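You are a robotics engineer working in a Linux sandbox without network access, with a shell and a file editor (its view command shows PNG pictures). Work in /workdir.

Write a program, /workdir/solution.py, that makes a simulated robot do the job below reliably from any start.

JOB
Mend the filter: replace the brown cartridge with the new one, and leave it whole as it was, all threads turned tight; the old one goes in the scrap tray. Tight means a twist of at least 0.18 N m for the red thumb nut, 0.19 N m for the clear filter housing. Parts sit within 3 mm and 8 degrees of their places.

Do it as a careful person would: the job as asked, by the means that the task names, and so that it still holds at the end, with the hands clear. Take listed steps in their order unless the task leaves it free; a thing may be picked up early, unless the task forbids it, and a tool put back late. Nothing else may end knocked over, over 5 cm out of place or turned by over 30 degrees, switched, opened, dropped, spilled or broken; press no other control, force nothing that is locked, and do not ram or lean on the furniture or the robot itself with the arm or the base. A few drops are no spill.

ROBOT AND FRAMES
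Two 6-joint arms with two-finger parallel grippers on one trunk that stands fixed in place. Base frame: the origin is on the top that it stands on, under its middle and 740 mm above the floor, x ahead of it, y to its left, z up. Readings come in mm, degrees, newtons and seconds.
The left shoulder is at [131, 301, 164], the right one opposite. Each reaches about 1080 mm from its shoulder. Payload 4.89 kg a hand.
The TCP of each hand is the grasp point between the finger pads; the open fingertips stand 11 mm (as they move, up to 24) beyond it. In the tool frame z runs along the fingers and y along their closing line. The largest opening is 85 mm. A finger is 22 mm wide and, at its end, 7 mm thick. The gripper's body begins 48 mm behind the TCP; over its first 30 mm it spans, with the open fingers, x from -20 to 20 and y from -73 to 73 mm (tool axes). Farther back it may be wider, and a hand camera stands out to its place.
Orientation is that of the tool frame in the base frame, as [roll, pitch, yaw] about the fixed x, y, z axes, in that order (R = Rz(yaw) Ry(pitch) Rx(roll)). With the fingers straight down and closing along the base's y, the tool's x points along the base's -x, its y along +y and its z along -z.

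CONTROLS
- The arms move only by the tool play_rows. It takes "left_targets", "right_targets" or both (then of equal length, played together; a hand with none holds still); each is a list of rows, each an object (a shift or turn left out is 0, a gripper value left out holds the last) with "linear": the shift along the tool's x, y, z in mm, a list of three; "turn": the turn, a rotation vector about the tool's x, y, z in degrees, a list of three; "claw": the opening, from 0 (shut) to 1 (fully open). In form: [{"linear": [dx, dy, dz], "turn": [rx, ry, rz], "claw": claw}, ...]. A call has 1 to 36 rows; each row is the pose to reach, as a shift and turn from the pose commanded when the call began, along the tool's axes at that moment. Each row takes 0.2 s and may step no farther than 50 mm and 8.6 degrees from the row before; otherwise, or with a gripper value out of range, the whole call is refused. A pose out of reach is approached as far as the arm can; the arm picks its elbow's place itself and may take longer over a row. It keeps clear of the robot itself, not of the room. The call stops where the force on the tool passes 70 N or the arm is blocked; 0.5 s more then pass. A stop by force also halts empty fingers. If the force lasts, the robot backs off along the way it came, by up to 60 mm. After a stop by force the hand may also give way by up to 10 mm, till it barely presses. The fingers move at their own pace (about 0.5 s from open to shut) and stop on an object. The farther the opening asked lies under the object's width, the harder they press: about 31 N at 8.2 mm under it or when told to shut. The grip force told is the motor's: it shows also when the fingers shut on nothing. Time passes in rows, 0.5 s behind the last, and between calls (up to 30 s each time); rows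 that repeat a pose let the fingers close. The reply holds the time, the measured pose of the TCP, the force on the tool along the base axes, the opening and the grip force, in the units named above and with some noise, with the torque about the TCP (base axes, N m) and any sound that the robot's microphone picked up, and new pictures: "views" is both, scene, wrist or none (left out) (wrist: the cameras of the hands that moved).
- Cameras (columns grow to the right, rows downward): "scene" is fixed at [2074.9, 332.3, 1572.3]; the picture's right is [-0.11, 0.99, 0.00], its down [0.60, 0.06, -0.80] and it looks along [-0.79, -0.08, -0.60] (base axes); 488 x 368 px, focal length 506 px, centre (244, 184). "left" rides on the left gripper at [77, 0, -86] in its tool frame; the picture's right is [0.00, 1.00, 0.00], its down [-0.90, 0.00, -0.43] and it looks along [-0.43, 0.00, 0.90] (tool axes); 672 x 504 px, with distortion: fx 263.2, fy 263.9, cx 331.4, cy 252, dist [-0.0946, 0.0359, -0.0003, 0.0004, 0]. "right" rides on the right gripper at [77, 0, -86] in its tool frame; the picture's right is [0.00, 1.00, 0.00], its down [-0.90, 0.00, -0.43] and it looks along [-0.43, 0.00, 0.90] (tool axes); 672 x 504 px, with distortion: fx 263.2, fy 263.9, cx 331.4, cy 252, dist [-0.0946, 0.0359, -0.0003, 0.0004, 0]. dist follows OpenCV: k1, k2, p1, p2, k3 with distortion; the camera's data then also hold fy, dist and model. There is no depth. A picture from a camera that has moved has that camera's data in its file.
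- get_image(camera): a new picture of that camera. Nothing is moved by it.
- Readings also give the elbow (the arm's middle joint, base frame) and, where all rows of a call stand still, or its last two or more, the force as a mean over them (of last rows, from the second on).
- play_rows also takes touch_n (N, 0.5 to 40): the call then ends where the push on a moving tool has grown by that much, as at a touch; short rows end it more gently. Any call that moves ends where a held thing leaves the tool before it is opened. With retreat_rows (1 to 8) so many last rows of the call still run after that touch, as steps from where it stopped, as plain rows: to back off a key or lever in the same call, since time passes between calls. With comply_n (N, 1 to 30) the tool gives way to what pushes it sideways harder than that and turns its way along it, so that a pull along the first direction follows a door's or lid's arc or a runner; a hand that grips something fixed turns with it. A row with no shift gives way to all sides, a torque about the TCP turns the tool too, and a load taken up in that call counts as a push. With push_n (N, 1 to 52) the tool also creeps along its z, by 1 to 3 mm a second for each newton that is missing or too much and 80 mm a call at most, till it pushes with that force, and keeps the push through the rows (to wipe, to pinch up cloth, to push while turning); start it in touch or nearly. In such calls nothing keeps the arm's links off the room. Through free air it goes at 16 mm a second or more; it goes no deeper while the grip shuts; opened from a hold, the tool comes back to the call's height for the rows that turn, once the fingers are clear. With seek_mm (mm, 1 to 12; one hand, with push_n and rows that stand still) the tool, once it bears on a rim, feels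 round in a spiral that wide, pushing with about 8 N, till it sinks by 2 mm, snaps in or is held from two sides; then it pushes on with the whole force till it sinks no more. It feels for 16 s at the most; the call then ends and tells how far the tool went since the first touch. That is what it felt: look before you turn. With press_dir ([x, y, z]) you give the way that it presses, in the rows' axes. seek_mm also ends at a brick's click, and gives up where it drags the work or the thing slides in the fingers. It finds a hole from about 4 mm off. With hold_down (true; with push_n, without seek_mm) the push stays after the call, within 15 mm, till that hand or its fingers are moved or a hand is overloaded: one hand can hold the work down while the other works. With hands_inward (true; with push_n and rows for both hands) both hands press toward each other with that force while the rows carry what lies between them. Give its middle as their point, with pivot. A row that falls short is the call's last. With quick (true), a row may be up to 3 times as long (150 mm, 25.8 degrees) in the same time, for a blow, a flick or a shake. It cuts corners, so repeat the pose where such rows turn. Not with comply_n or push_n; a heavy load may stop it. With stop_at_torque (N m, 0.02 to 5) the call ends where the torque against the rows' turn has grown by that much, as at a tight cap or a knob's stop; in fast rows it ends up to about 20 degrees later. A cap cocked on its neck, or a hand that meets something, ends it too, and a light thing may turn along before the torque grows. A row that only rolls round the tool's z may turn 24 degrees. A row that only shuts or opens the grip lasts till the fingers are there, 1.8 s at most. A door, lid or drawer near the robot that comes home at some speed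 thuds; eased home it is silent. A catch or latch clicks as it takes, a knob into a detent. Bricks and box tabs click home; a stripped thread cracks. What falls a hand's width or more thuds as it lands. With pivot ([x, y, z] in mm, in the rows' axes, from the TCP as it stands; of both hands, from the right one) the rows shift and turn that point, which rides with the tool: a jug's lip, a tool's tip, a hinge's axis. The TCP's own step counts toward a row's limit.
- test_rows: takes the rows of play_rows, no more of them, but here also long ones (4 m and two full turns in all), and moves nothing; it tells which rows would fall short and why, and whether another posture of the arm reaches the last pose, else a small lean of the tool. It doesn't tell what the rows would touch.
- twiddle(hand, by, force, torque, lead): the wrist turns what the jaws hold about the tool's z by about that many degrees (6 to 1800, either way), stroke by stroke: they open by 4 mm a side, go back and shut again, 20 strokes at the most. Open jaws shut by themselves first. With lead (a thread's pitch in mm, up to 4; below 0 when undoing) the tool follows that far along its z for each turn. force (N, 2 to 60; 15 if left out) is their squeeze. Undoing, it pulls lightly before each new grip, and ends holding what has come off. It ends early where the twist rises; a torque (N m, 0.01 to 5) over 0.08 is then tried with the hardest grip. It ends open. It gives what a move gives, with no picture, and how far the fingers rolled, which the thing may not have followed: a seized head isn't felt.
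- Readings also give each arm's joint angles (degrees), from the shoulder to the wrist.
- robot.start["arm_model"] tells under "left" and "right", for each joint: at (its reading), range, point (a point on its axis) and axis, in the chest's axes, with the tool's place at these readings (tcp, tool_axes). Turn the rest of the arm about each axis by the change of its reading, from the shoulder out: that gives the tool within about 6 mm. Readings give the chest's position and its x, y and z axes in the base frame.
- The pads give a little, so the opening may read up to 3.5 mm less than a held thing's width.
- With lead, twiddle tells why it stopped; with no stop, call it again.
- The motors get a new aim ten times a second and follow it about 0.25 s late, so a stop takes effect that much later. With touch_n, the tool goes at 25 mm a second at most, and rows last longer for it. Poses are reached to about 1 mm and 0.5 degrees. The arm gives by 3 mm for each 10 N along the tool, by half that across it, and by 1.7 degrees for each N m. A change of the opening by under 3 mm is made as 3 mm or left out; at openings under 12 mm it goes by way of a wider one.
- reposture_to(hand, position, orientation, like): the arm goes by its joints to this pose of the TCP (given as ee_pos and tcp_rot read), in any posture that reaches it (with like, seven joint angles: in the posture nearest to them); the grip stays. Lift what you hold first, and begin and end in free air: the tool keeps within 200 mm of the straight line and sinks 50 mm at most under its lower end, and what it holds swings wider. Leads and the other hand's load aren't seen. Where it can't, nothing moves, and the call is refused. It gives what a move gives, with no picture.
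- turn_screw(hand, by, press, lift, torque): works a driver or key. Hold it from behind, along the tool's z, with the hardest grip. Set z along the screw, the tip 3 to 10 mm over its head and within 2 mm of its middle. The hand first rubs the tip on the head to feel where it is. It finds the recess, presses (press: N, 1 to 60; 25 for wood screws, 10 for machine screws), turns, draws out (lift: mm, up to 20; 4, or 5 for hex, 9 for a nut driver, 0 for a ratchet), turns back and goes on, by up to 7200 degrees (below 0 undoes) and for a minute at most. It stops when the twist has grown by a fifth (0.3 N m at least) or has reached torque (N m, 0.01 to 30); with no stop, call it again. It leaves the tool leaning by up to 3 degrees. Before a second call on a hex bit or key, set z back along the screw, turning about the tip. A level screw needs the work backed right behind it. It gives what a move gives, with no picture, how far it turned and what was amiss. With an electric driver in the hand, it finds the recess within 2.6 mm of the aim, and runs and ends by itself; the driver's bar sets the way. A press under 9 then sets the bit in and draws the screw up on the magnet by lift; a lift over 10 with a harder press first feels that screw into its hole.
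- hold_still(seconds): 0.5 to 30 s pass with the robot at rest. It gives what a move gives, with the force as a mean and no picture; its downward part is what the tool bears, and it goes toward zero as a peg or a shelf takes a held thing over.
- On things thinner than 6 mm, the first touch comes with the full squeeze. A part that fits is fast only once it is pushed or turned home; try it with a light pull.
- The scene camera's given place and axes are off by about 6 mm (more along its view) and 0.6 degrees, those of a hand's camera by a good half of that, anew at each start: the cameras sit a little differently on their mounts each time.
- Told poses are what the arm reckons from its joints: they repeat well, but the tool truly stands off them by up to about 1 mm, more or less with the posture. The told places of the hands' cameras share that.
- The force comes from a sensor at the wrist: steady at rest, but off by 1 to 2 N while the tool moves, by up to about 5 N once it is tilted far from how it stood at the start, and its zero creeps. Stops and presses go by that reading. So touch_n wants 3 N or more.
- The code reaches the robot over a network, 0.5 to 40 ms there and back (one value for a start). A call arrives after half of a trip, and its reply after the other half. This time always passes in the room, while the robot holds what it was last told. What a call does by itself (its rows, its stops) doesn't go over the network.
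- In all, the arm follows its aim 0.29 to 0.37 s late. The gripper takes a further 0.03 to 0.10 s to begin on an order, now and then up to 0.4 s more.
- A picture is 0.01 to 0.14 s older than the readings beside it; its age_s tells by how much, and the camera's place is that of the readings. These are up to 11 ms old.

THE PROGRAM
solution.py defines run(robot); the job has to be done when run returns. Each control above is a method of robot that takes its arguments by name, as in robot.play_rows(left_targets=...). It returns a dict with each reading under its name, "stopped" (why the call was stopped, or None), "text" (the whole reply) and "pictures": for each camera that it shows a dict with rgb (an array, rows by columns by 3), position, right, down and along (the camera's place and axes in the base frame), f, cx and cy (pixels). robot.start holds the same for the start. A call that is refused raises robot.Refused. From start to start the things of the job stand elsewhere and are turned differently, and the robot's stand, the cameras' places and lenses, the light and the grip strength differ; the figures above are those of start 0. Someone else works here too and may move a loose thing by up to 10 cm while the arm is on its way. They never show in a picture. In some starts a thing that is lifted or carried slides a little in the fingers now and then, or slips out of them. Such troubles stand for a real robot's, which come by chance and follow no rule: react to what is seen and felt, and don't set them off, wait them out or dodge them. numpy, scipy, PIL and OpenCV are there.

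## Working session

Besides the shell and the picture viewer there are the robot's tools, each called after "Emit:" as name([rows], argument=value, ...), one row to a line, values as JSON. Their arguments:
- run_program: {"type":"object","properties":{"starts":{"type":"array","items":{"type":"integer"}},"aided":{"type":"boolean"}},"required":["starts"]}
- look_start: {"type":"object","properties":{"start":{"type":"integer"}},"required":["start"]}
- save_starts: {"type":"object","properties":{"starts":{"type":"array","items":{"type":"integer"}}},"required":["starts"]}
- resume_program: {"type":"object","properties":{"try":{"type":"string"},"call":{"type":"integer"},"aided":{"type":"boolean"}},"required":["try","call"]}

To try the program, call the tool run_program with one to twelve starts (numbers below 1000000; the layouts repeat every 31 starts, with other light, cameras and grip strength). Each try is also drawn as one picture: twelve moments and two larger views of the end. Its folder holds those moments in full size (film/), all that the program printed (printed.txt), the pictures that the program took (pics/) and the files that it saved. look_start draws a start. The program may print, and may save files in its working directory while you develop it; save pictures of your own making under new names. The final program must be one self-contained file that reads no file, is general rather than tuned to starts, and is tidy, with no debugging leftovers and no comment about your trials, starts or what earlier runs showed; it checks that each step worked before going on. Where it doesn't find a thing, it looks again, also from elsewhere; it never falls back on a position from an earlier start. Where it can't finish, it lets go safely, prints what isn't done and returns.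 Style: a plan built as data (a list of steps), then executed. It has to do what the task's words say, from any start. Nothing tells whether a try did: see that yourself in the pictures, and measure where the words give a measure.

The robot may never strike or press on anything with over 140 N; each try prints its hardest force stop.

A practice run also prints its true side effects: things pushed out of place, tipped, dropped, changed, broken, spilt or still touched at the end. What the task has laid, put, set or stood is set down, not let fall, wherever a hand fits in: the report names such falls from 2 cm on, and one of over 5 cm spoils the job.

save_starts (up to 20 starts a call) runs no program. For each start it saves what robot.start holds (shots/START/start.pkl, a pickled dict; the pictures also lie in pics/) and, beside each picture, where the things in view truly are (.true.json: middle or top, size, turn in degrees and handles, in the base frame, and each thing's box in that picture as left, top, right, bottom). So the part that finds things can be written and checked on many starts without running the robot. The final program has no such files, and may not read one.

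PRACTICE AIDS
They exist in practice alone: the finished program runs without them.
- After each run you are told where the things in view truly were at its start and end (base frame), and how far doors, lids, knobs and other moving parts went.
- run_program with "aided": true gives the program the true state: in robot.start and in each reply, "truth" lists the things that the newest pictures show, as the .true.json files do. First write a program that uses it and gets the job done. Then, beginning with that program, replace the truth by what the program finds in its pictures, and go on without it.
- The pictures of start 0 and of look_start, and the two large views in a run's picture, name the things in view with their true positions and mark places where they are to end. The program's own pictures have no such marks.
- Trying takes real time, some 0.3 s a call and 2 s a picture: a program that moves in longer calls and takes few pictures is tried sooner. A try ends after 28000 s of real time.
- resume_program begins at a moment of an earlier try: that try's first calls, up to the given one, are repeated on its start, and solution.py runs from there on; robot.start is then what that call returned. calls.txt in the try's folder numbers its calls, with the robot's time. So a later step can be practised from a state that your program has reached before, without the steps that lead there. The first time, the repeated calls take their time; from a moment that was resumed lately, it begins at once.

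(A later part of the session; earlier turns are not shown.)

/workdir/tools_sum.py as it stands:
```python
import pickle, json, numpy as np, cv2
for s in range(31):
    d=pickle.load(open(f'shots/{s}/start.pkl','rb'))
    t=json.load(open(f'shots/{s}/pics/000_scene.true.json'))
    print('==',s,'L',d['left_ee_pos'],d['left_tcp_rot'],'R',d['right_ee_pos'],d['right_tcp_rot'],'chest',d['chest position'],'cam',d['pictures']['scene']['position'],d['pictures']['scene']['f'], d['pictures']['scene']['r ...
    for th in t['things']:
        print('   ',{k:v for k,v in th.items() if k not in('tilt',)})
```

View /workdir/dev/m0.png

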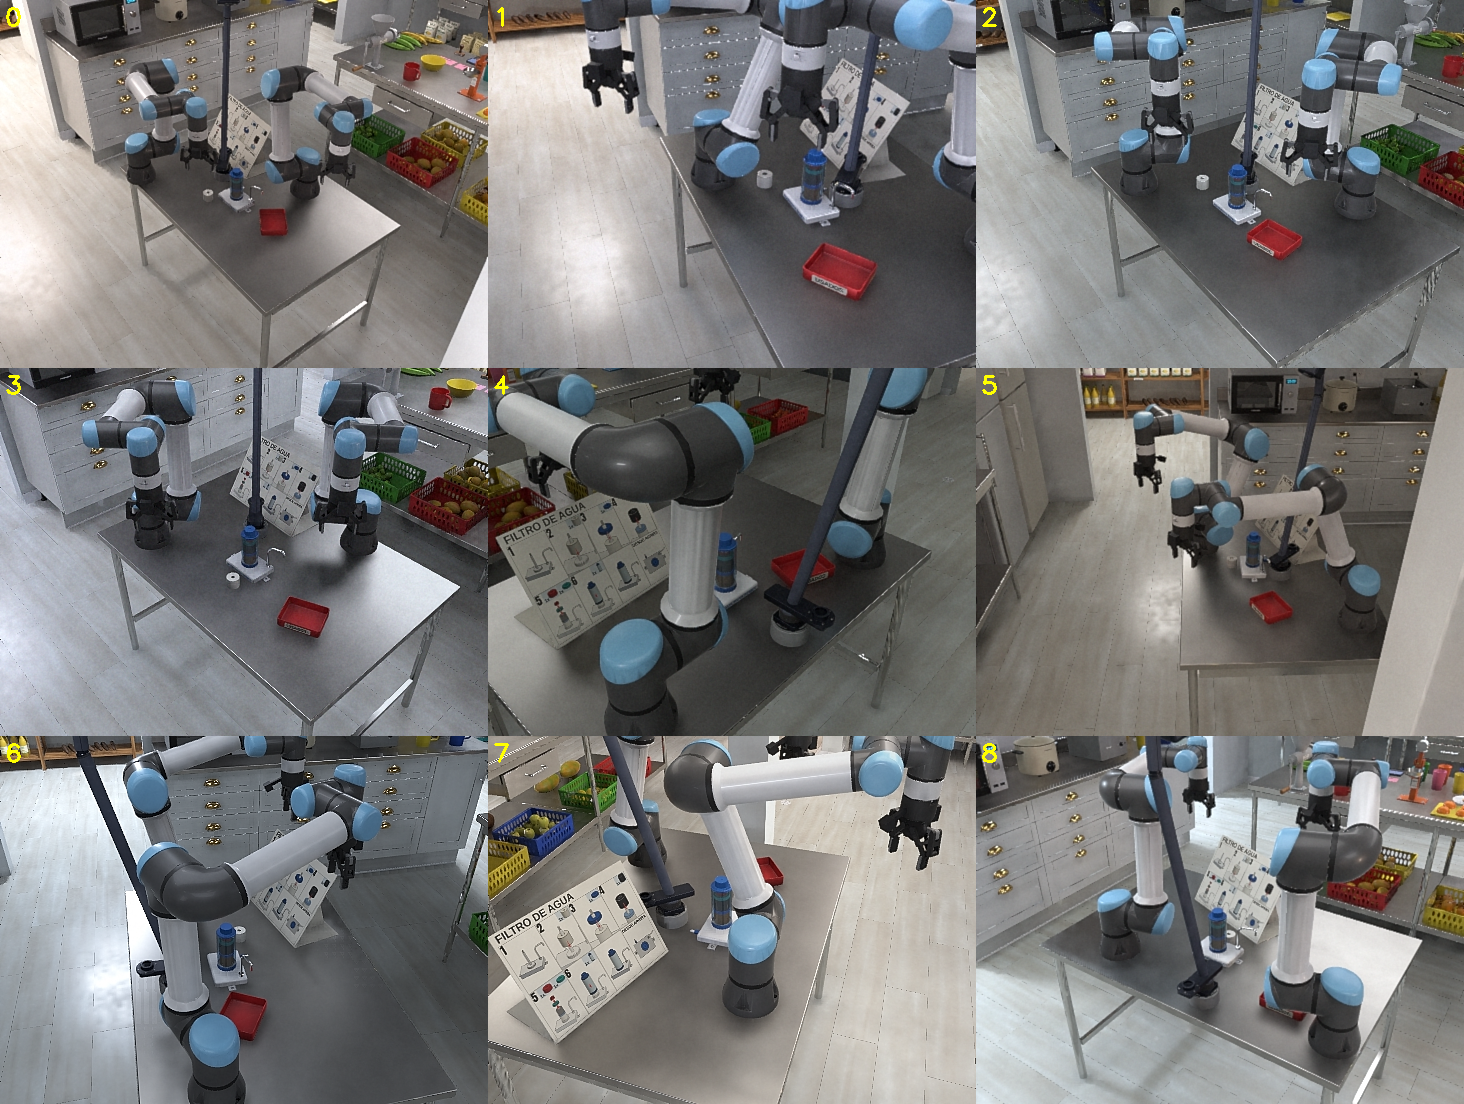

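```bash
cd /workdir; cat > dev/sum.py <<'E'
import pickle, json, numpy as np, cv2
for s in range(31):
    d=pickle.load(open(f'shots/{s}/start.pkl','rb'))
    T={}
    for c in ('scene','left','right'):
        for th in json.load(open(f'shots/{s}/pics/000_{c}.true.json'))['things']: T[th['name']]=th
    def g(n):
        if n not in T: return None
        t=T[n]; p=t.get('centre',t.get('top'))
        return (int(p[0]),int(p[1]),int(t['yaw']))
    oth=[n for n in T if n not in ('new cartridge','black carbon block','teal pressure disc','clear filter housing','brown cartridge','filter scrap','scrap tray','leaflet','blue spacer ring','red thumb nut')]
    print(s,'F',g('clear filter housing'),'N',g('new cartridge'),'T',g('filter scrap'),'Lf',g('leaflet'),'z',[int(T[n]['centre'][2]) if n in T else None for n in ('brown cartridge','blue spacer ring','black carbon block','teal pressure disc','red thumb nut')],oth,[int(x) for x in d['left_ee_pos']],[int(x) for x in d['right_ee_pos']])
E
python3 dev/sum.py; rm tools_sum.py sum.txt
```

```text
0 F (191, 92, 45) N (192, -47, 134) T (338, 280, 9) Lf None z [58, None, 108, 132, None] [] [478, 513, 377] [474, -20, 390]
1 F (85, -85, 45) N (29, -255, -132) T (344, 70, 81) Lf None z [58, 83, 108, 132, 145] [] [474, -26, 424] [391, -521, 369]
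2 F (156, -14, 45) N (20, -170, -133) T (322, 137, 57) Lf None z [58, 83, 108, 132, None] [] [518, 214, 405] [439, -179, 423]
3 F (226, -14, 45) N (323, -72, 74) T (490, 179, 68) Lf None z [58, None, 108, 132, None] [] [501, 252, 398] [514, -282, 398]
4 F (230, 0, -90) N (176, 291, 60) T None Lf (478, 237, -85) z [58, 83, 108, 132, 145] [] [487, 277, 340] [443, -171, 432]
5 F (50, -120, 45) N (92, -209, 22) T (235, 127, 70) Lf None z [58, None, 108, 132, None] [] [560, -24, 334] [390, -401, 433]
6 F (180, 50, -90) N (260, 219, -27) T (178, -180, -122) Lf (487, 346, -77) z [58, 83, 108, 132, None] [] [460, 319, 434] [454, -134, 437]
7 F (120, -120, 45) N (193, -243, 78) T (385, 103, 80) Lf None z [58, 83, 108, 132, None] [] [381, -75, 430] [401, -525, 398]
8 F (230, 100, -90) N (315, 107, -12) T None Lf (523, 174, -111) z [58, 83, 108, 132, None] [] [607, 440, 354] [452, -143, 433]
9 F (226, 57, 45) N (212, -94, -22) T (409, 239, 22) Lf None z [58, 83, 108, 132, None] [] [448, 337, 433] [653, -282, 271]
10 F (120, -120, 45) N (96, -32, 111) T (255, 63, 70) Lf None z [58, 83, 108, 132, None] [] [468, -74, 435] [439, -436, 429]
11 F (130, 100, -90) N (0, 187, 136) T (30, -229, -60) Lf (468, 235, -97) z [58, 83, 108, 132, None] [] [370, 476, 422] [653, -281, 272]
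12 F (50, -120, 45) N (53, -286, -124) T (166, 89, 34) Lf None z [58, 83, 108, 132, None] [] [473, -35, 402] [392, -478, 413]
13 F (191, 21, 45) N (322, -12, 29) T (398, 210, 65) Lf None z [58, 83, 108, 132, 145] [] [472, 302, 412] [455, -133, 419]
14 F (191, 21, 45) N (214, 158, 81) T (381, 220, 76) Lf None z [58, 83, 108, 132, None] [] [527, 422, 364] [513, -282, 364]
15 F (130, 100, -90) N (110, 271, 10) T (163, -107, -62) Lf (353, 319, -70) z [None, None, 108, None, None] [] [528, 578, 335] [513, -281, 335]
16 F (85, -85, 45) N (164, -149, 84) T (270, 196, 30) Lf None z [58, 83, 108, 132, None] [] [560, 23, 367] [546, -497, 402]
17 F (230, 100, -90) N (112, 218, 130) T None Lf (447, 390, -97) z [58, 83, 108, 132, 145] [] [456, 459, 421] [472, -44, 408]
18 F (120, 0, 90) N (295, -192, -100) T (183, 258, 89) Lf None z [58, 83, 108, 132, 145] [] [512, 230, 427] [653, -282, 272]
19 F (420, 50, 90) N (628, -15, -81) T (449, 281, 110) Lf (201, -102, 80) z [58, 83, 108, 132, 145] [] [473, 369, 413] [470, -60, 435]
20 F (50, -120, 45) N (19, -266, 160) T (125, 147, 66) Lf None z [58, 83, 108, 132, None] [] [470, -68, 394] [504, -587, 368]
21 F (191, 92, 45) N (194, -121, -112) T (479, 288, 9) Lf None z [58, 83, 108, 132, None] [] [516, 454, 409] [474, -21, 396]
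22 F (230, 100, -90) N (191, 275, -173) T None Lf (514, 436, -74) z [58, 83, 108, 132, None] [] [507, 431, 422] [472, -52, 392]
23 F (120, -120, 45) N (-2, -222, -58) T (307, 195, 20) Lf None z [58, 83, 108, 132, None] [] [472, -42, 427] [393, -507, 352]
24 F (262, -21, 135) N (337, -162, 104) T (12, 206, 112) Lf (171, -245, 134) z [58, 83, 108, 132, 145] [] [518, 213, 384] [424, -213, 385]
25 F (130, 100, -90) N (243, 42, -49) T (179, -115, -98) Lf (390, 349, -85) z [58, 83, 108, 132, None] [] [533, 417, 386] [473, -40, 430]
26 F (191, 92, 45) N (300, -77, -74) T (310, 352, 67) Lf None z [58, 83, 108, 132, None] [] [432, 570, 422] [653, -281, 271]
27 F (230, 0, -90) N (117, 177, -103) T None Lf (474, 315, -102) z [58, 83, 108, 132, 145] [] [511, 231, 340] [501, -251, 338]
28 F (262, -21, 135) N (397, -49, -25) T (171, 217, 123) Lf (276, -372, 127) z [58, 83, 108, 132, None] [] [579, 219, 366] [530, -183, 379]
29 F (230, 0, -90) N (87, 173, -140) T (138, -197, -88) Lf (463, 327, -82) z [None, None, None, None, None] [] [537, 158, 380] [529, -304, 399]
30 F (230, 100, -90) N (227, 291, -70) T (116, -161, -80) Lf (509, 270, -103) z [58, 83, 108, 132, None] [] [432, 358, 433] [474, 13, 420]
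```

View /workdir/dev/m1.png

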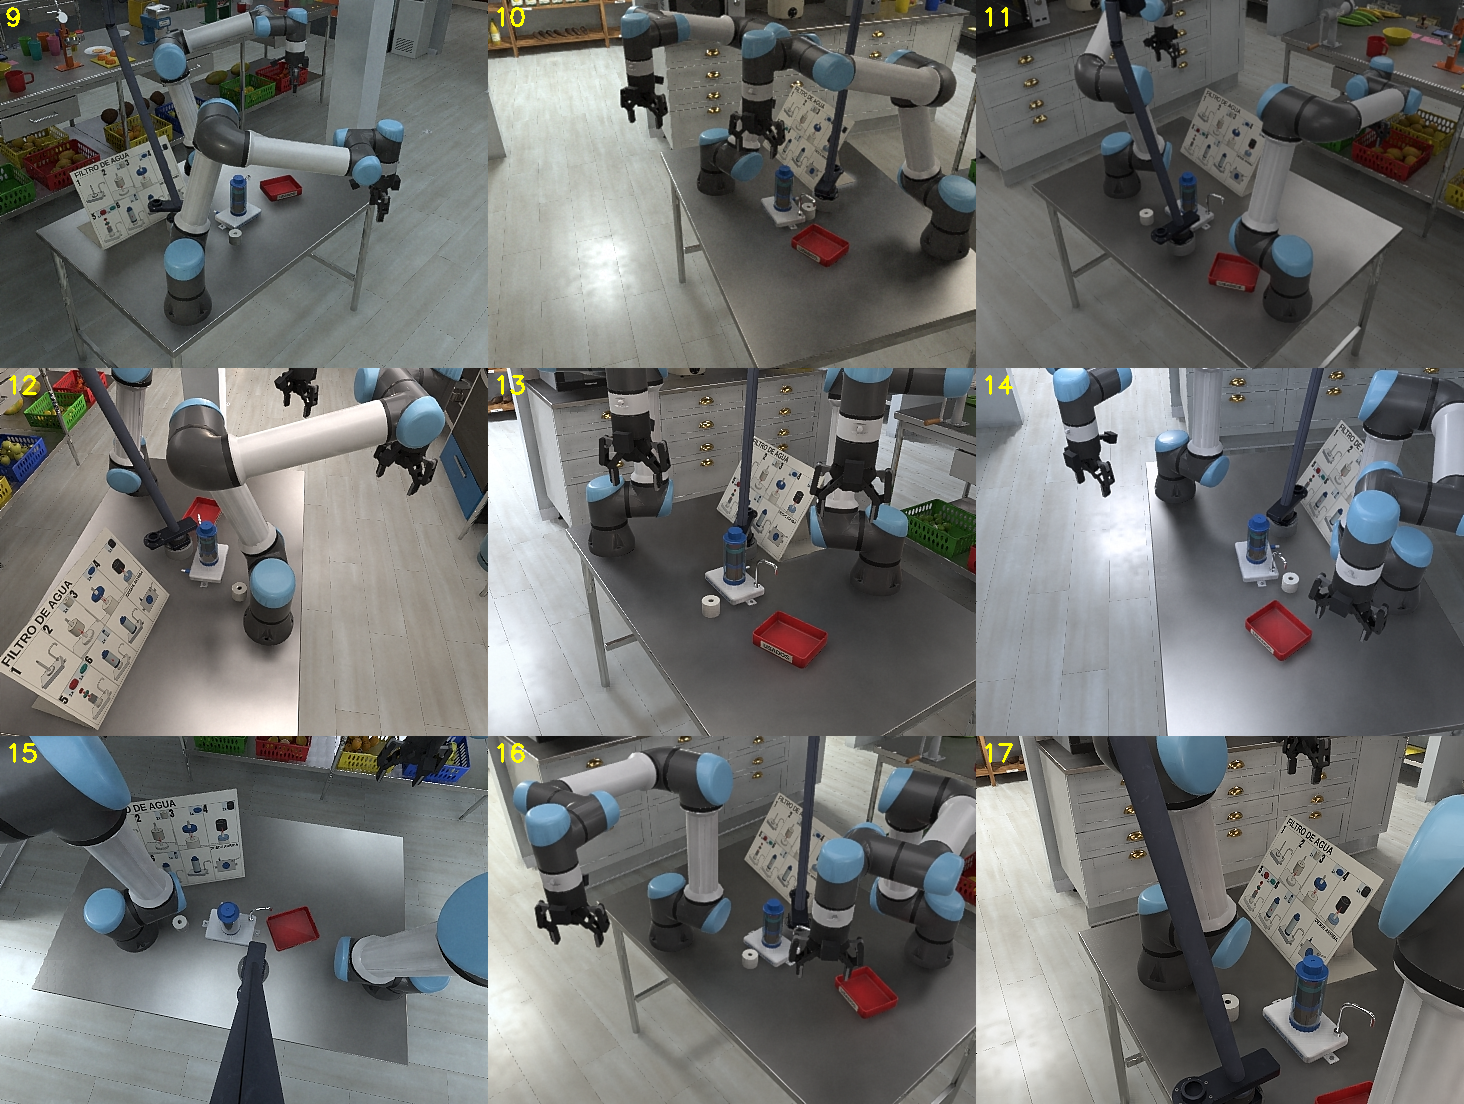

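View /workdir/dev/m2.png

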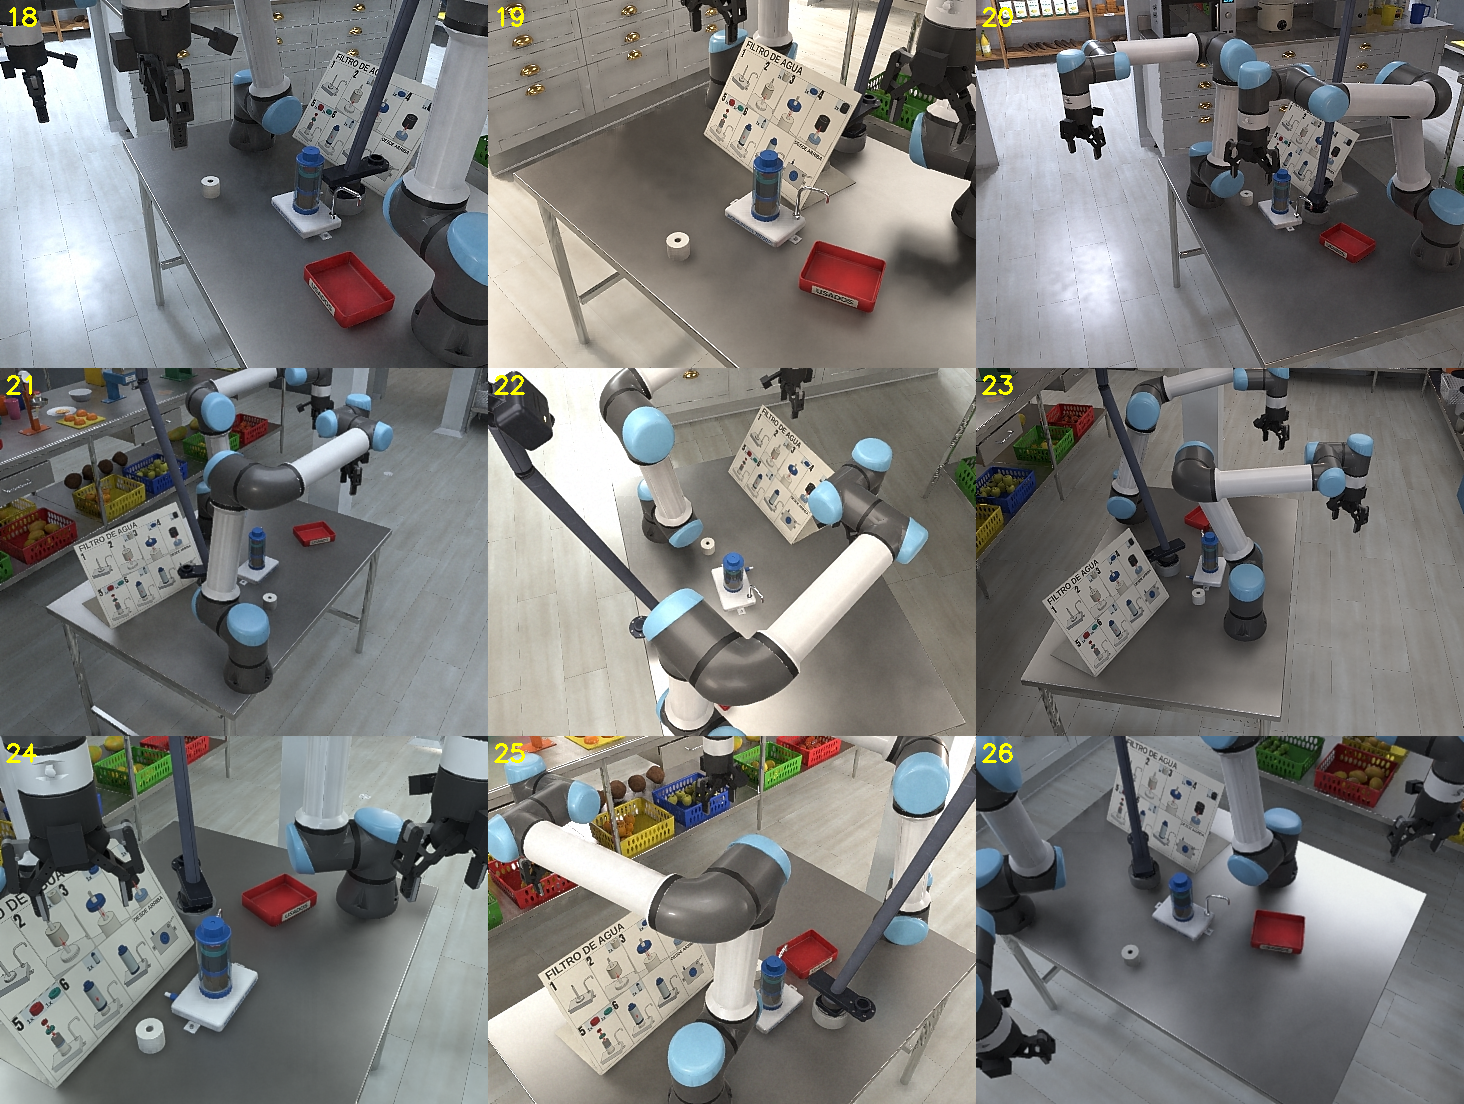

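```bash
cd /workdir; python3 - <<'E'
import pickle, cv2, numpy as np
for s in (0,4,5,19,24):
    d=pickle.load(open(f'shots/{s}/start.pkl','rb'))
    print(s,d['left_joint angles'],d['right_joint angles'],d['arm_model']['left']['point'][0],d['arm_model']['right']['point'][0],d['chest position'],[ (round(d['pictures'][c]['f'],1),d['pictures'][c]['cx'],d['pictures'][c]['cy'],list(d['pictures'][c]['dist'])) for c in ('left','right')])
d=pickle.load(open(f'shots/17/start.pkl','rb'))
im=cv2.cvtColor(d['pictures']['scene']['rgb'],cv2.COLOR_RGB2BGR)
cv2.imwrite('dev/z.png',cv2.resize(im[60:368,160:440],None,fx=3.5,fy=3.5,interpolation=cv2.INTER_CUBIC))
E
```

```text
0 [-30.8, -11.3, 0.0, 95.6, 84.4, 90.0, -30.8] [30.5, 9.6, 0.0, 73.2, 82.8, 90.0, 30.5] [60.0, 420.0, 0.0] [60.0, -420.0, 0.0] [0.1, -0.1, 164.0] [(263.2, 331.4, 252.0, [np.float64(-0.0946), np.float64(0.0359), np.float64(-0.0003), np.float64(0.0004), np.float64(0.0)]), (263.2, 331.4, 252.0, [np.float64(-0.0946), np.float64(0.0359), np.float64(-0.0003), np.float64(0.0004), np.float64(0.0)])]
4 [1.1, -8.3, 0.0, 98.5, 90.2, 89.9, 1.2] [16.0, -6.3, 0.0, 83.4, 77.4, 90.0, 15.9] [60.0, 420.0, 0.0] [60.0, -420.0, 0.0] [0.1, -0.1, 164.0] [(263.2, 331.4, 252.0, [np.float64(-0.0946), np.float64(0.0359), np.float64(-0.0003), np.float64(0.0004), np.float64(0.0)]), (263.2, 331.4, 252.0, [np.float64(-0.0946), np.float64(0.0359), np.float64(-0.0003), np.float64(0.0004), np.float64(0.0)])]
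5 [30.0, 22.7, 0.0, 64.3, 87.0, 90.0, 30.0] [-20.7, -23.6, 0.0, 95.4, 71.8, 90.1, -20.7] [60.0, 420.0, 0.0] [60.0, -420.0, 0.0] [-0.1, 0.2, 164.0] [(263.2, 331.4, 252.0, [np.float64(-0.0946), np.float64(0.0359), np.float64(-0.0003), np.float64(0.0004), np.float64(0.0)]), (263.2, 331.4, 252.0, [np.float64(-0.0946), np.float64(0.0359), np.float64(-0.0003), np.float64(0.0004), np.float64(0.0)])]
19 [-11.8, -12.3, 0.0, 91.1, 78.7, 90.1, -11.8] [27.0, 6.5, 0.0, 70.1, 76.5, 90.0, 27.0] [60.0, 420.0, 0.0] [60.0, -420.0, 0.0] [-0.0, -0.1, 164.0] [(263.2, 331.4, 252.0, [np.float64(-0.0946), np.float64(0.0359), np.float64(-0.0003), np.float64(0.0004), np.float64(0.0)]), (263.2, 331.4, 252.0, [np.float64(-0.0946), np.float64(0.0359), np.float64(-0.0003), np.float64(0.0004), np.float64(0.0)])]
24 [8.7, -0.8, 0.0, 85.3, 84.5, 90.0, 8.7] [10.9, -12.5, 0.0, 95.4, 82.9, 89.9, 10.9] [60.0, 420.0, 0.0] [60.0, -420.0, 0.0] [0.1, -0.2, 163.8] [(263.2, 331.4, 252.0, [np.float64(-0.0946), np.float64(0.0359), np.float64(-0.0003), np.float64(0.0004), np.float64(0.0)]), (263.2, 331.4, 252.0, [np.float64(-0.0946), np.float64(0.0359), np.float64(-0.0003), np.float64(0.0004), np.float64(0.0)])]
```

View /workdir/dev/z.png

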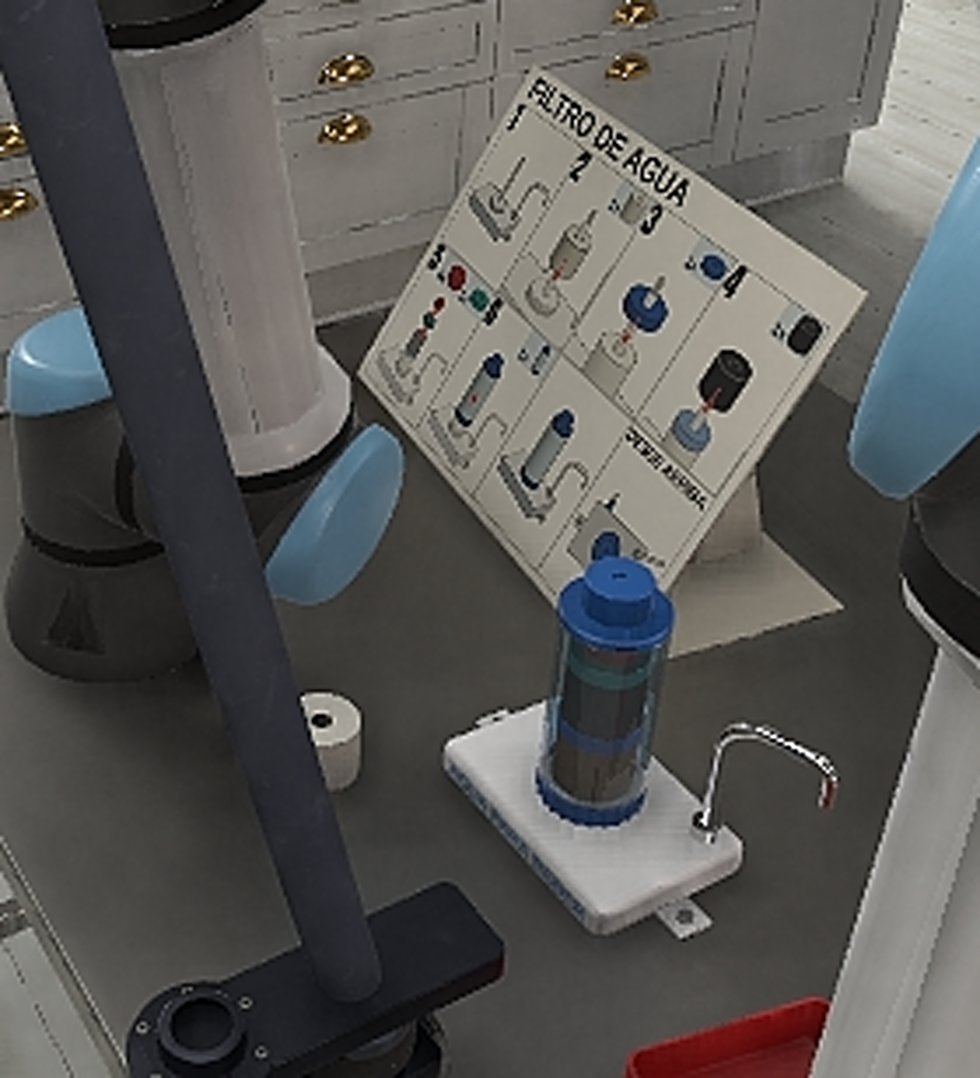

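```bash
cd /workdir; cat > dev/lib.py <<'E'
import numpy as np, cv2, pickle, math
from scipy.spatial.transform import Rotation as Rot

def down(yaw, tilt=0.0):
    """tool z down, tool x (camera side) pointing along yaw"""
    c,s=math.cos(math.radians(yaw)),math.sin(math.radians(yaw))
    R=np.array([[c,s,0],[s,-c,0],[0,0,-1.0]])
    return R@Rot.from_euler('y',tilt,degrees=True).as_matrix()

class Hand:
    def __init__(s,robot,side):
        s.r=robot; s.side=side; s.take(robot.start)
    def take(s,rep):
        s.rep=rep
        if s.side+'_ee_pos' in rep:
            s.p=np.array(rep[s.side+'_ee_pos'],float)
            s.R=Rot.from_euler('xyz',rep[s.side+'_tcp_rot'],degrees=True).as_matrix()
            s.f=np.array(rep[s.side+'_wrist_force']); s.tq=np.array(rep[s.side+'_ft_torque'])
            s.gap=rep[s.side+'_finger_gap']; s.grip=rep[s.side+'_grasp_force']; s.q=rep[s.side+'_joint angles']
        return rep
    def show(s,tag=''):
        print(tag,'t',s.rep.get('t'),'p',s.p,'yaw %.1f'%s.yaw,'f',s.f,'tq',s.tq,'gap',s.gap,'grip',s.grip,'stop',s.rep['stopped'])
    @property
    def yaw(s): return math.degrees(math.atan2(s.R[1,0],s.R[0,0]))
    def rows(s,p,R,step=40,ang=8,claw=None,hold=0):
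        d=s.R.T@(np.array(p,float)-s.p); rv=Rot.from_matrix(s.R.T@R).as_rotvec(degrees=True)
        n=int(max(1,math.ceil(np.linalg.norm(d)/step),math.ceil(np.linalg.norm(rv)/ang)))
        out=[{'linear':list(d*i/n),'turn':list(rv*i/n)} for i in range(1,n+1)]
        out+= [dict(out[-1]) for _ in range(hold)]
        if claw is not None:
            for r in out: r['claw']=claw
        return out
    def play(s,rows,**k):
        return s.take(s.r.play_rows(**{s.side+'_targets':rows},**k))
    def go(s,p=None,R=None,step=40,ang=8,claw=None,hold=0,**k):
        p=s.p if p is None else p; R=s.R if R is None else R
        while True:
            rows=s.rows(p,R,step,ang,claw,hold)
            rep=s.play(rows[:36],**k)
            if len(rows)<=36 or rep['stopped']: return rep
    def claw(s,mm):
        return s.play([{'claw':mm/85.0}]*2)
    def pic(s,name=None,cam=None):
        cam=cam or s.side
        rep=s.r.get_image(camera=cam); P=rep['pictures'][cam]
        if name:
            P=dict(P); P['tcp']=s.p.copy(); P['R']=s.R.copy(); P['gap']=s.gap; P['truth']=rep.get('truth')
            pickle.dump(P,open(name+'.pkl','wb'))
        return P
def truth(rep):
    t=rep['truth']
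    if isinstance(t,dict): t=t.get('things',t)
    return {x['name']:x for x in t}
E
cat > solution.py <<'E'
import sys; sys.path.insert(0,'/workdir/dev')
from lib import *
def run(robot):
    print(robot.start['truth'])
    T=truth(robot.start); F=np.array(T['clear filter housing']['centre'][:2])
    h=Hand(robot,'left')
    h.go([F[0]+50,F[1]+100,420],down(180)); h.show()
    h.go([F[0],F[1],260],down(180)); print(h.rep['text'])
    h.pic('a0')
    h.go([F[0],F[1],220],down(180)); h.show()
    h.pic('a1')
    h.go([F[0],F[1],220],down(90)); h.show()
    h.pic('a2')
    h.go([F[0],F[1]+60,240],down(90,-25)); h.show()
    h.go([F[0],F[1]+90,130],down(90,-25)); h.show()
    h.pic('a3'); h.pic('s','scene')
E
```

```text
(no output)
```

Emit:
run_program(starts=[3], aided=true)

```text
start 3: the program ran to its end; ended at 12 s after 11 calls; force stops 0; side effects: none; picture: runs/004_start3/film.png
truly, at the start (base frame, mm): new cartridge middle [323.0, -72.0, 20.0], turned 74.0 degrees; black carbon block middle [226.0, -14.0, 108.0], turned 45.0 degrees; teal pressure disc middle [226.0, -14.0, 132.0], turned 45.0 degrees; clear filter housing middle [226.0, -14.0, 107.0], turned 45.0 degrees; brown cartridge middle [226.0, -14.0, 58.0], turned 45.0 degrees; filter scrap top [490.0, 179.0, 4.0], turned 68.0 degrees; scrap tray middle [490.0, 179.0, 18.0], turned 68.0 degrees
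truly, at the end (base frame, mm): new cartridge middle [323.0, -72.0, 20.0], turned 74.0 degrees; blue spacer ring middle [226.0, -14.0, 83.0], turned 45.0 degrees; black carbon block middle [226.0, -14.0, 108.0], turned 45.0 degrees; teal pressure disc middle [226.0, -14.0, 132.0], turned 45.0 degrees; red thumb nut middle [226.0, -14.0, 145.0], turned 45.0 degrees; clear filter housing middle [226.0, -14.0, 107.0], turned 45.0 degrees; brown cartridge middle [226.0, -14.0, 58.0], turned 45.0 degrees; filter scrap top [490.0, 179.0, 4.0], turned 68.0 degrees; scrap tray middle [490.0, 179.0, 18.0], turned 68.0 degrees; leaflet middle [-217.0, 85.0, 133.0], turned 47.0 degrees
[{'name': 'new cartridge', 'centre': [323.0, -72.0, 20.0], 'size': [48.0, 48.0, 40.0], 'yaw': 74.0, 'tilt': 0, 'foot_top_z': [0.0, 40.0]}, {'name': 'black carbon block', 'centre': [226.0, -14.0, 108.0], 'size': [48.0, 48.0, 38.0], 'yaw': 45.0, 'tilt': 0, 'foot_top_z': [89.0, 127.0]}, {'name': 'teal pressure disc', 'centre': [226.0, -14.0, 132.0], 'size': [48.0, 48.0, 11.0], 'yaw': 45.0, 'tilt': 0, 'foot_top_z': [127.0, 138.0]}, {'name': 'clear filter housing', 'centre': [226.0, -14.0, 107.0], 'size': [66.0, 64.0, 161.0], 'yaw': 45.0, 'tilt': 0, 'foot_top_z': [26.0, 187.0]}, {'name': 'brown cartridge', 'centre': [226.0, -14.0, 58.0], 'size': [48.0, 48.0, 40.0], 'yaw': 45.0, 'tilt': 0, 'foot_top_z': [38.0, 78.0]}, {'name': 'filter scrap', 'top': [490.0, 179.0, 4.0], 'size': [144.0, 114.0], 'yaw': 68.0}, {'name': 'scrap tray', 'centre': [490.0, 179.0, 18.0], 'size': [150.0, 120.0, 35.0], 'yaw': 68.0, 'tilt': 0, 'foot_top_z': [0.0, 35.0]}]
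 t 2.4 p [275.3  85.9 419.8] yaw -180.0 f [ 0.4 -0.1 -0.4] tq [ 0.01  0.06 -0.01] gap 85.1 grip 0.1 stop None
t: 4.1
left_ee_pos: [225.8, -14.1, 260.7]
left_tcp_rot: [179.8, 0.0, -180.0]
left_wrist_force: [0.3, 0.0, -0.5]
left_ft_torque: [-0.01, 0.04, -0.01]
left_finger_gap: 85.1
left_grasp_force: 0.1
left_joint angles: [52.4, -5.0, 0.0, 107.4, 102.3, 90.1, 52.4]
left_elbow: [32.2, 444.9, 587.0]
right_ee_pos: [514.0, -282.3, 398.8]
right_tcp_rot: [180.0, 0.1, 179.9]
right_wrist_force: [-0.1, -0.2, 0.0]
right_ft_torque: [0.03, -0.01, 0.0]
right_finger_gap: 85.1
right_grasp_force: 0.0
right_joint angles: [0.5, -4.6, 0.0, 86.8, 82.3, 90.0, 0.5]
right_elbow: [25.9, -413.0, 587.8]
left joints allow a turn about the tool's z of: [220.0, -120.0]
chest position: [-0.1, -0.0, 164.0]
chest axes: [[1.0, 0.0, 0.0], [0.0, 1.0, 0.0], [0.0, 0.0, 1.0]]
 t 5.3 p [226.1 -14.3 219.7] yaw 180.0 f [0.  0.1 0.1] tq [-0.01  0.   -0.01] gap 85.1 grip 0.0 stop None
 t 8.5 p [225.9 -14.5 219.5] yaw 89.9 f [ 0.3  0.3 -0.1] tq [-0.04  0.05 -0.01] gap 85.1 grip 0.1 stop None
 t 10.1 p [226.5  46.5 240.7] yaw 90.0 f [ 0.5 -1.6  0.1] tq [ 0.18  0.06 -0.05] gap 85.1 grip 0.1 stop None
 t 11.4 p [225.5  76.1 130.2] yaw 90.0 f [ 0.8 -1.3  1. ] tq [ 0.2   0.11 -0.05] gap 85.1 grip 0.1 stop None
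```

```bash
cd /workdir; ls -R runs/004_start3 | head -60; cat runs/004_start3/calls.txt | cut -c1-200; cat > dev/vw.py <<'E'
import sys, pickle, cv2, numpy as np
# usage: vw.py out cols scale [x0,y0,x1,y1] files...
out,cols,sc=sys.argv[1],int(sys.argv[2]),float(sys.argv[3]); fs=sys.argv[4:]; crop=None
if ',' in fs[0]: crop=[int(x) for x in fs[0].split(',')]; fs=fs[1:]
ims=[]
for f in fs:
    im=cv2.cvtColor(pickle.load(open(f,'rb'))['rgb'],cv2.COLOR_RGB2BGR) if f.endswith('pkl') else cv2.imread(f)
    if crop: im=im[crop[1]:crop[3],crop[0]:crop[2]]
    im=cv2.resize(im,None,fx=sc,fy=sc,interpolation=cv2.INTER_CUBIC if sc>1 else cv2.INTER_AREA)
    if ims and im.shape!=ims[0].shape: im=cv2.resize(im,ims[0].shape[1::-1])
    cv2.putText(im,f.split('/')[-1][:-4],(3,14),0,0.5,(0,255,255),1)
    ims.append(im)
while len(ims)%cols: ims.append(np.zeros_like(ims[0]))
cv2.imwrite(out,np.vstack([np.hstack(ims[i:i+cols]) for i in range(0,len(ims),cols)]))
E
python3 dev/vw.py dev/z.png 2 1 runs/004_start3/a?.pkl
```

```text
runs/004_start3:
a0.pkl
a1.pkl
a2.pkl
a3.pkl
calls.txt
film
film.png
pics
printed.txt
s.pkl
solution.py

runs/004_start3/film:
00_0s.png
01_0s.png
02_5s.png
03_5s.png
04_5s.png
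05_11s.png
06_11s.png
07_12s.png
08_12s.png
09_12s.png
10_12s.png
11_12s.png

runs/004_start3/pics:
000_left.json
000_left.png
000_right.json
000_right.png
000_scene.json
000_scene.png
003_left.json
003_left.png
006_left.json
006_left.png
008_left.json
008_left.png
012_left.json
012_left.png
013_scene.json
013_scene.png
1 2.4 s play_rows
2 4.1 s play_rows
3 4.2 s get_image
4 5.3 s play_rows
5 5.4 s get_image
6 8.5 s play_rows
7 8.6 s get_image
8 10.1 s play_rows
9 11.4 s play_rows
10 11.5 s get_image
11 11.5 s get_image
```

View /workdir/dev/z.png

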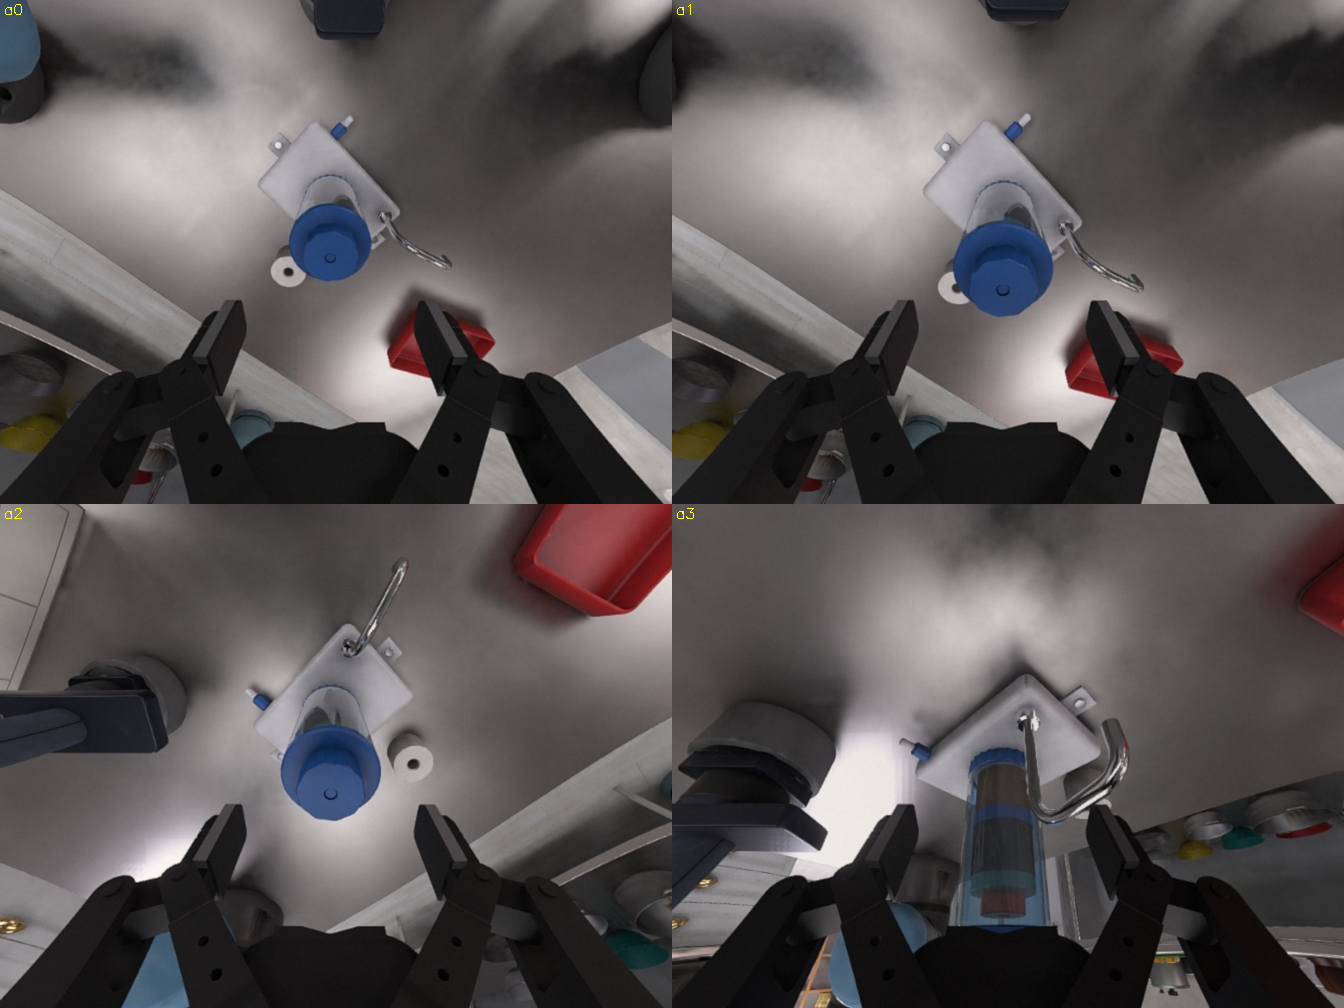

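```bash
cd /workdir; python3 dev/vw.py dev/z.png 2 3 230,130,450,340 runs/004_start3/a1.pkl runs/004_start3/a2.pkl; python3 dev/vw.py dev/z2.png 1 3 230,180,480,440 runs/004_start3/a3.pkl;  python3 dev/vw.py dev/z3.png 1 4 140,40,400,270 runs/004_start3/s.pkl
```

```text
(no output)
```

View /workdir/dev/z.png

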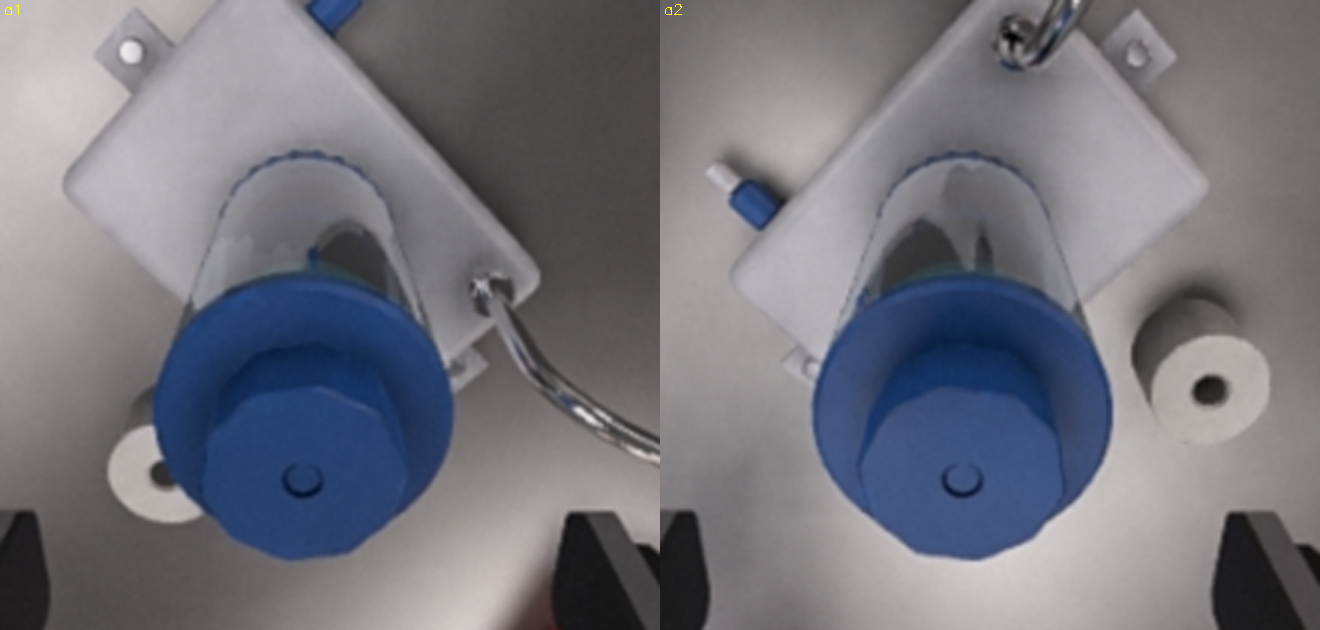

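View /workdir/dev/z2.png

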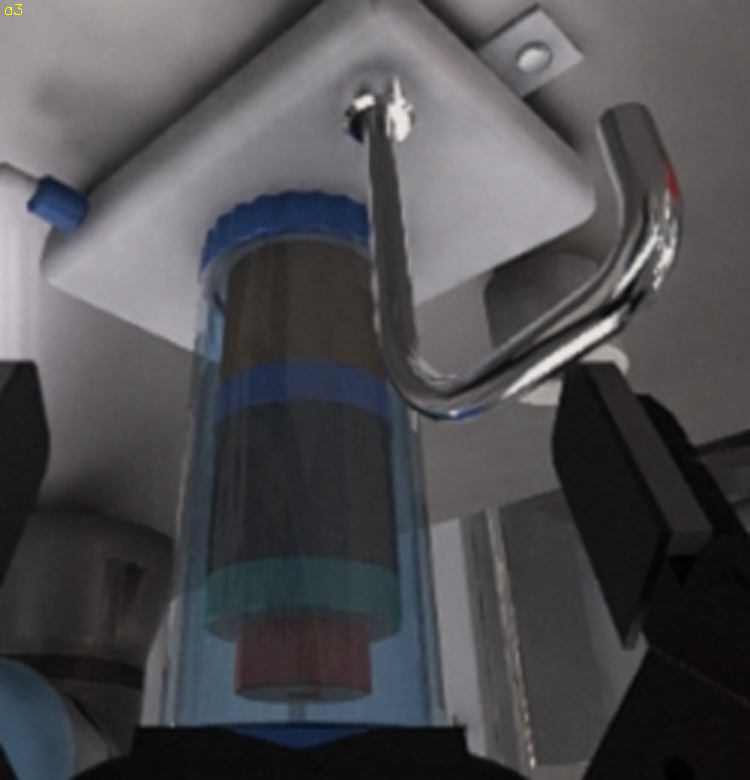

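View /workdir/runs/004_start3/film.png

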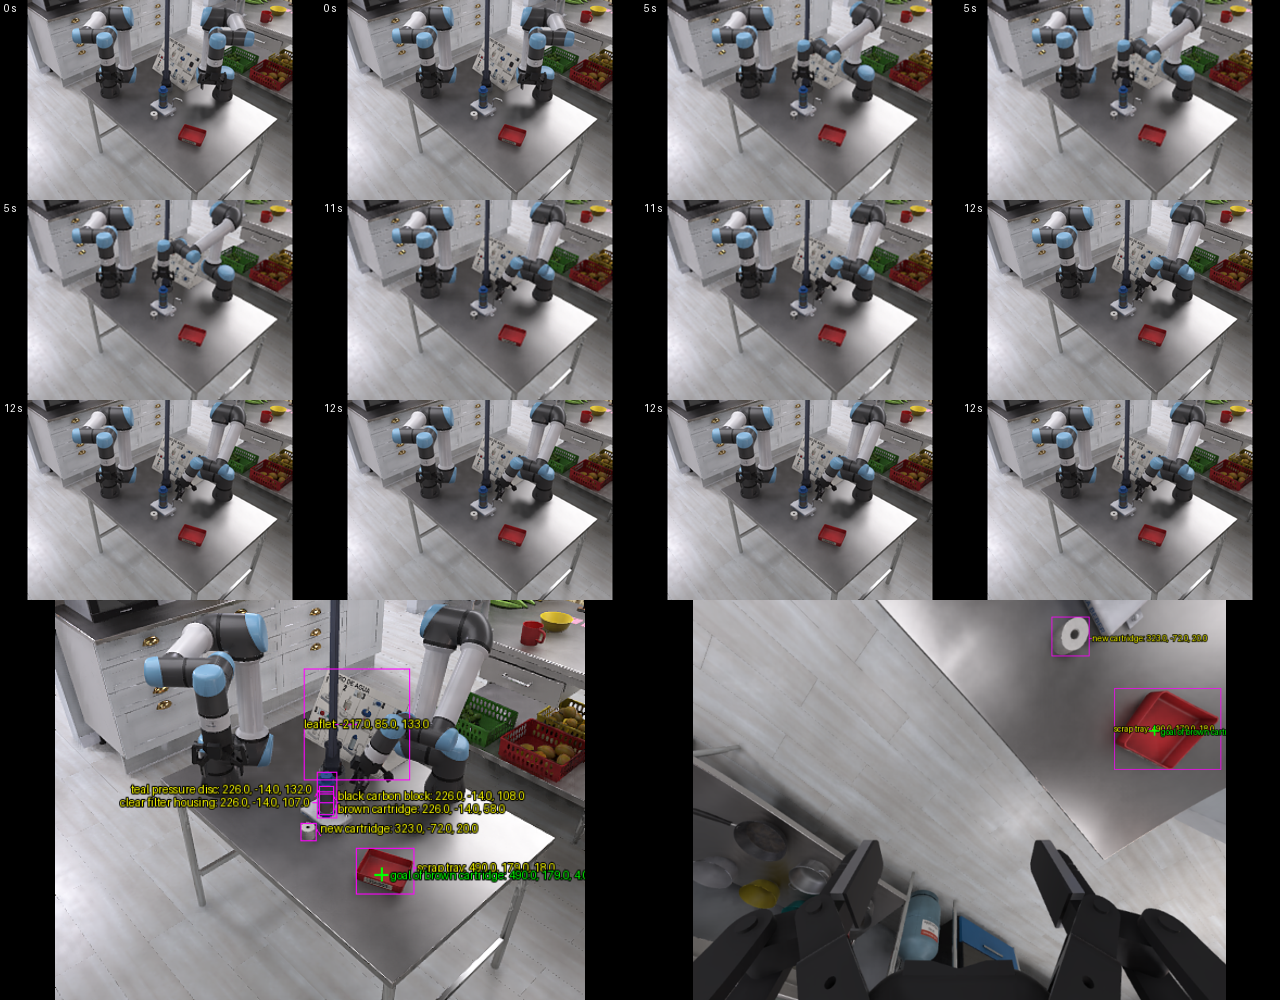

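```bash
cd /workdir; cat >> dev/lib.py <<'E'

def project(P,X):
    X=np.asarray(X,float); d=X-P['position']
    z=d@P['along']; x=d@P['right']/z; y=d@P['down']/z
    if 'dist' in P and P['dist'] is not None:
        k1,k2,p1,p2,k3=P['dist']; r2=x*x+y*y; k=1+k1*r2+k2*r2*r2+k3*r2**3
        x,y=x*k+2*p1*x*y+p2*(r2+2*x*x), y*k+p1*(r2+2*y*y)+2*p2*x*y
    uv=np.stack([P['cx']+P['f']*x,P['cy']+P.get('fy',P['f'])*y],-1)
    uv[z<=1]=-1e4
    return uv
def rays(P,uv):
    uv=np.asarray(uv,float).reshape(-1,2)
    K=np.array([[P['f'],0,P['cx']],[0,P.get('fy',P['f']),P['cy']],[0,0,1]])
    n=cv2.undistortPointsIter(uv.reshape(-1,1,2),K,np.array(P.get('dist',np.zeros(5)),float),None,None,(3,30,1e-9)).reshape(-1,2)
    return n[:,:1]*P['right']+n[:,1:]*P['down']+P['along']
def onplane(P,uv,z):
    r=rays(P,uv); return P['position']+r*((z-P['position'][2])/r[:,2:])
def topview(P,x0,x1,y0,y1,z,res):
    xs=np.arange(x1,x0,-res); ys=np.arange(y1,y0,-res)
    X=np.stack(list(np.meshgrid(xs,ys,indexing='ij'))+[np.full((len(xs),len(ys)),z)],-1)
    uv=project(P,X).astype(np.float32)
    return cv2.remap(P['rgb'],uv[...,0],uv[...,1],cv2.INTER_LINEAR)
E
cat > dev/top.py <<'E'
import sys; sys.path.insert(0,'/workdir/dev')
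from lib import *
ims=[]
for s in [int(a) for a in sys.argv[1:]]:
    P=pickle.load(open(f'shots/{s}/start.pkl','rb'))['pictures']['scene']
    res=5
    im=cv2.cvtColor(topview(P,-900,1100,-1000,1000,0,res),cv2.COLOR_RGB2BGR)
    for x in range(-800,1100,200):
        for y in range(-800,1000,200):
            cv2.circle(im,(int((1000-y)/res),int((1100-x)/res)),2 if (x or y) else 4,(0,255,255) if (x or y) else (0,0,255),-1)
    cv2.putText(im,str(s),(5,25),0,0.8,(0,255,255),2)
    ims.append(im)
while len(ims)%4: ims.append(np.zeros_like(ims[0]))
cv2.imwrite('dev/z.png',np.vstack([np.hstack(ims[i:i+4]) for i in range(0,len(ims),4)]))
E
python3 dev/top.py 3 0 12 20 15 11 18 19 24 26 6 21
```

```text
(no output)
```

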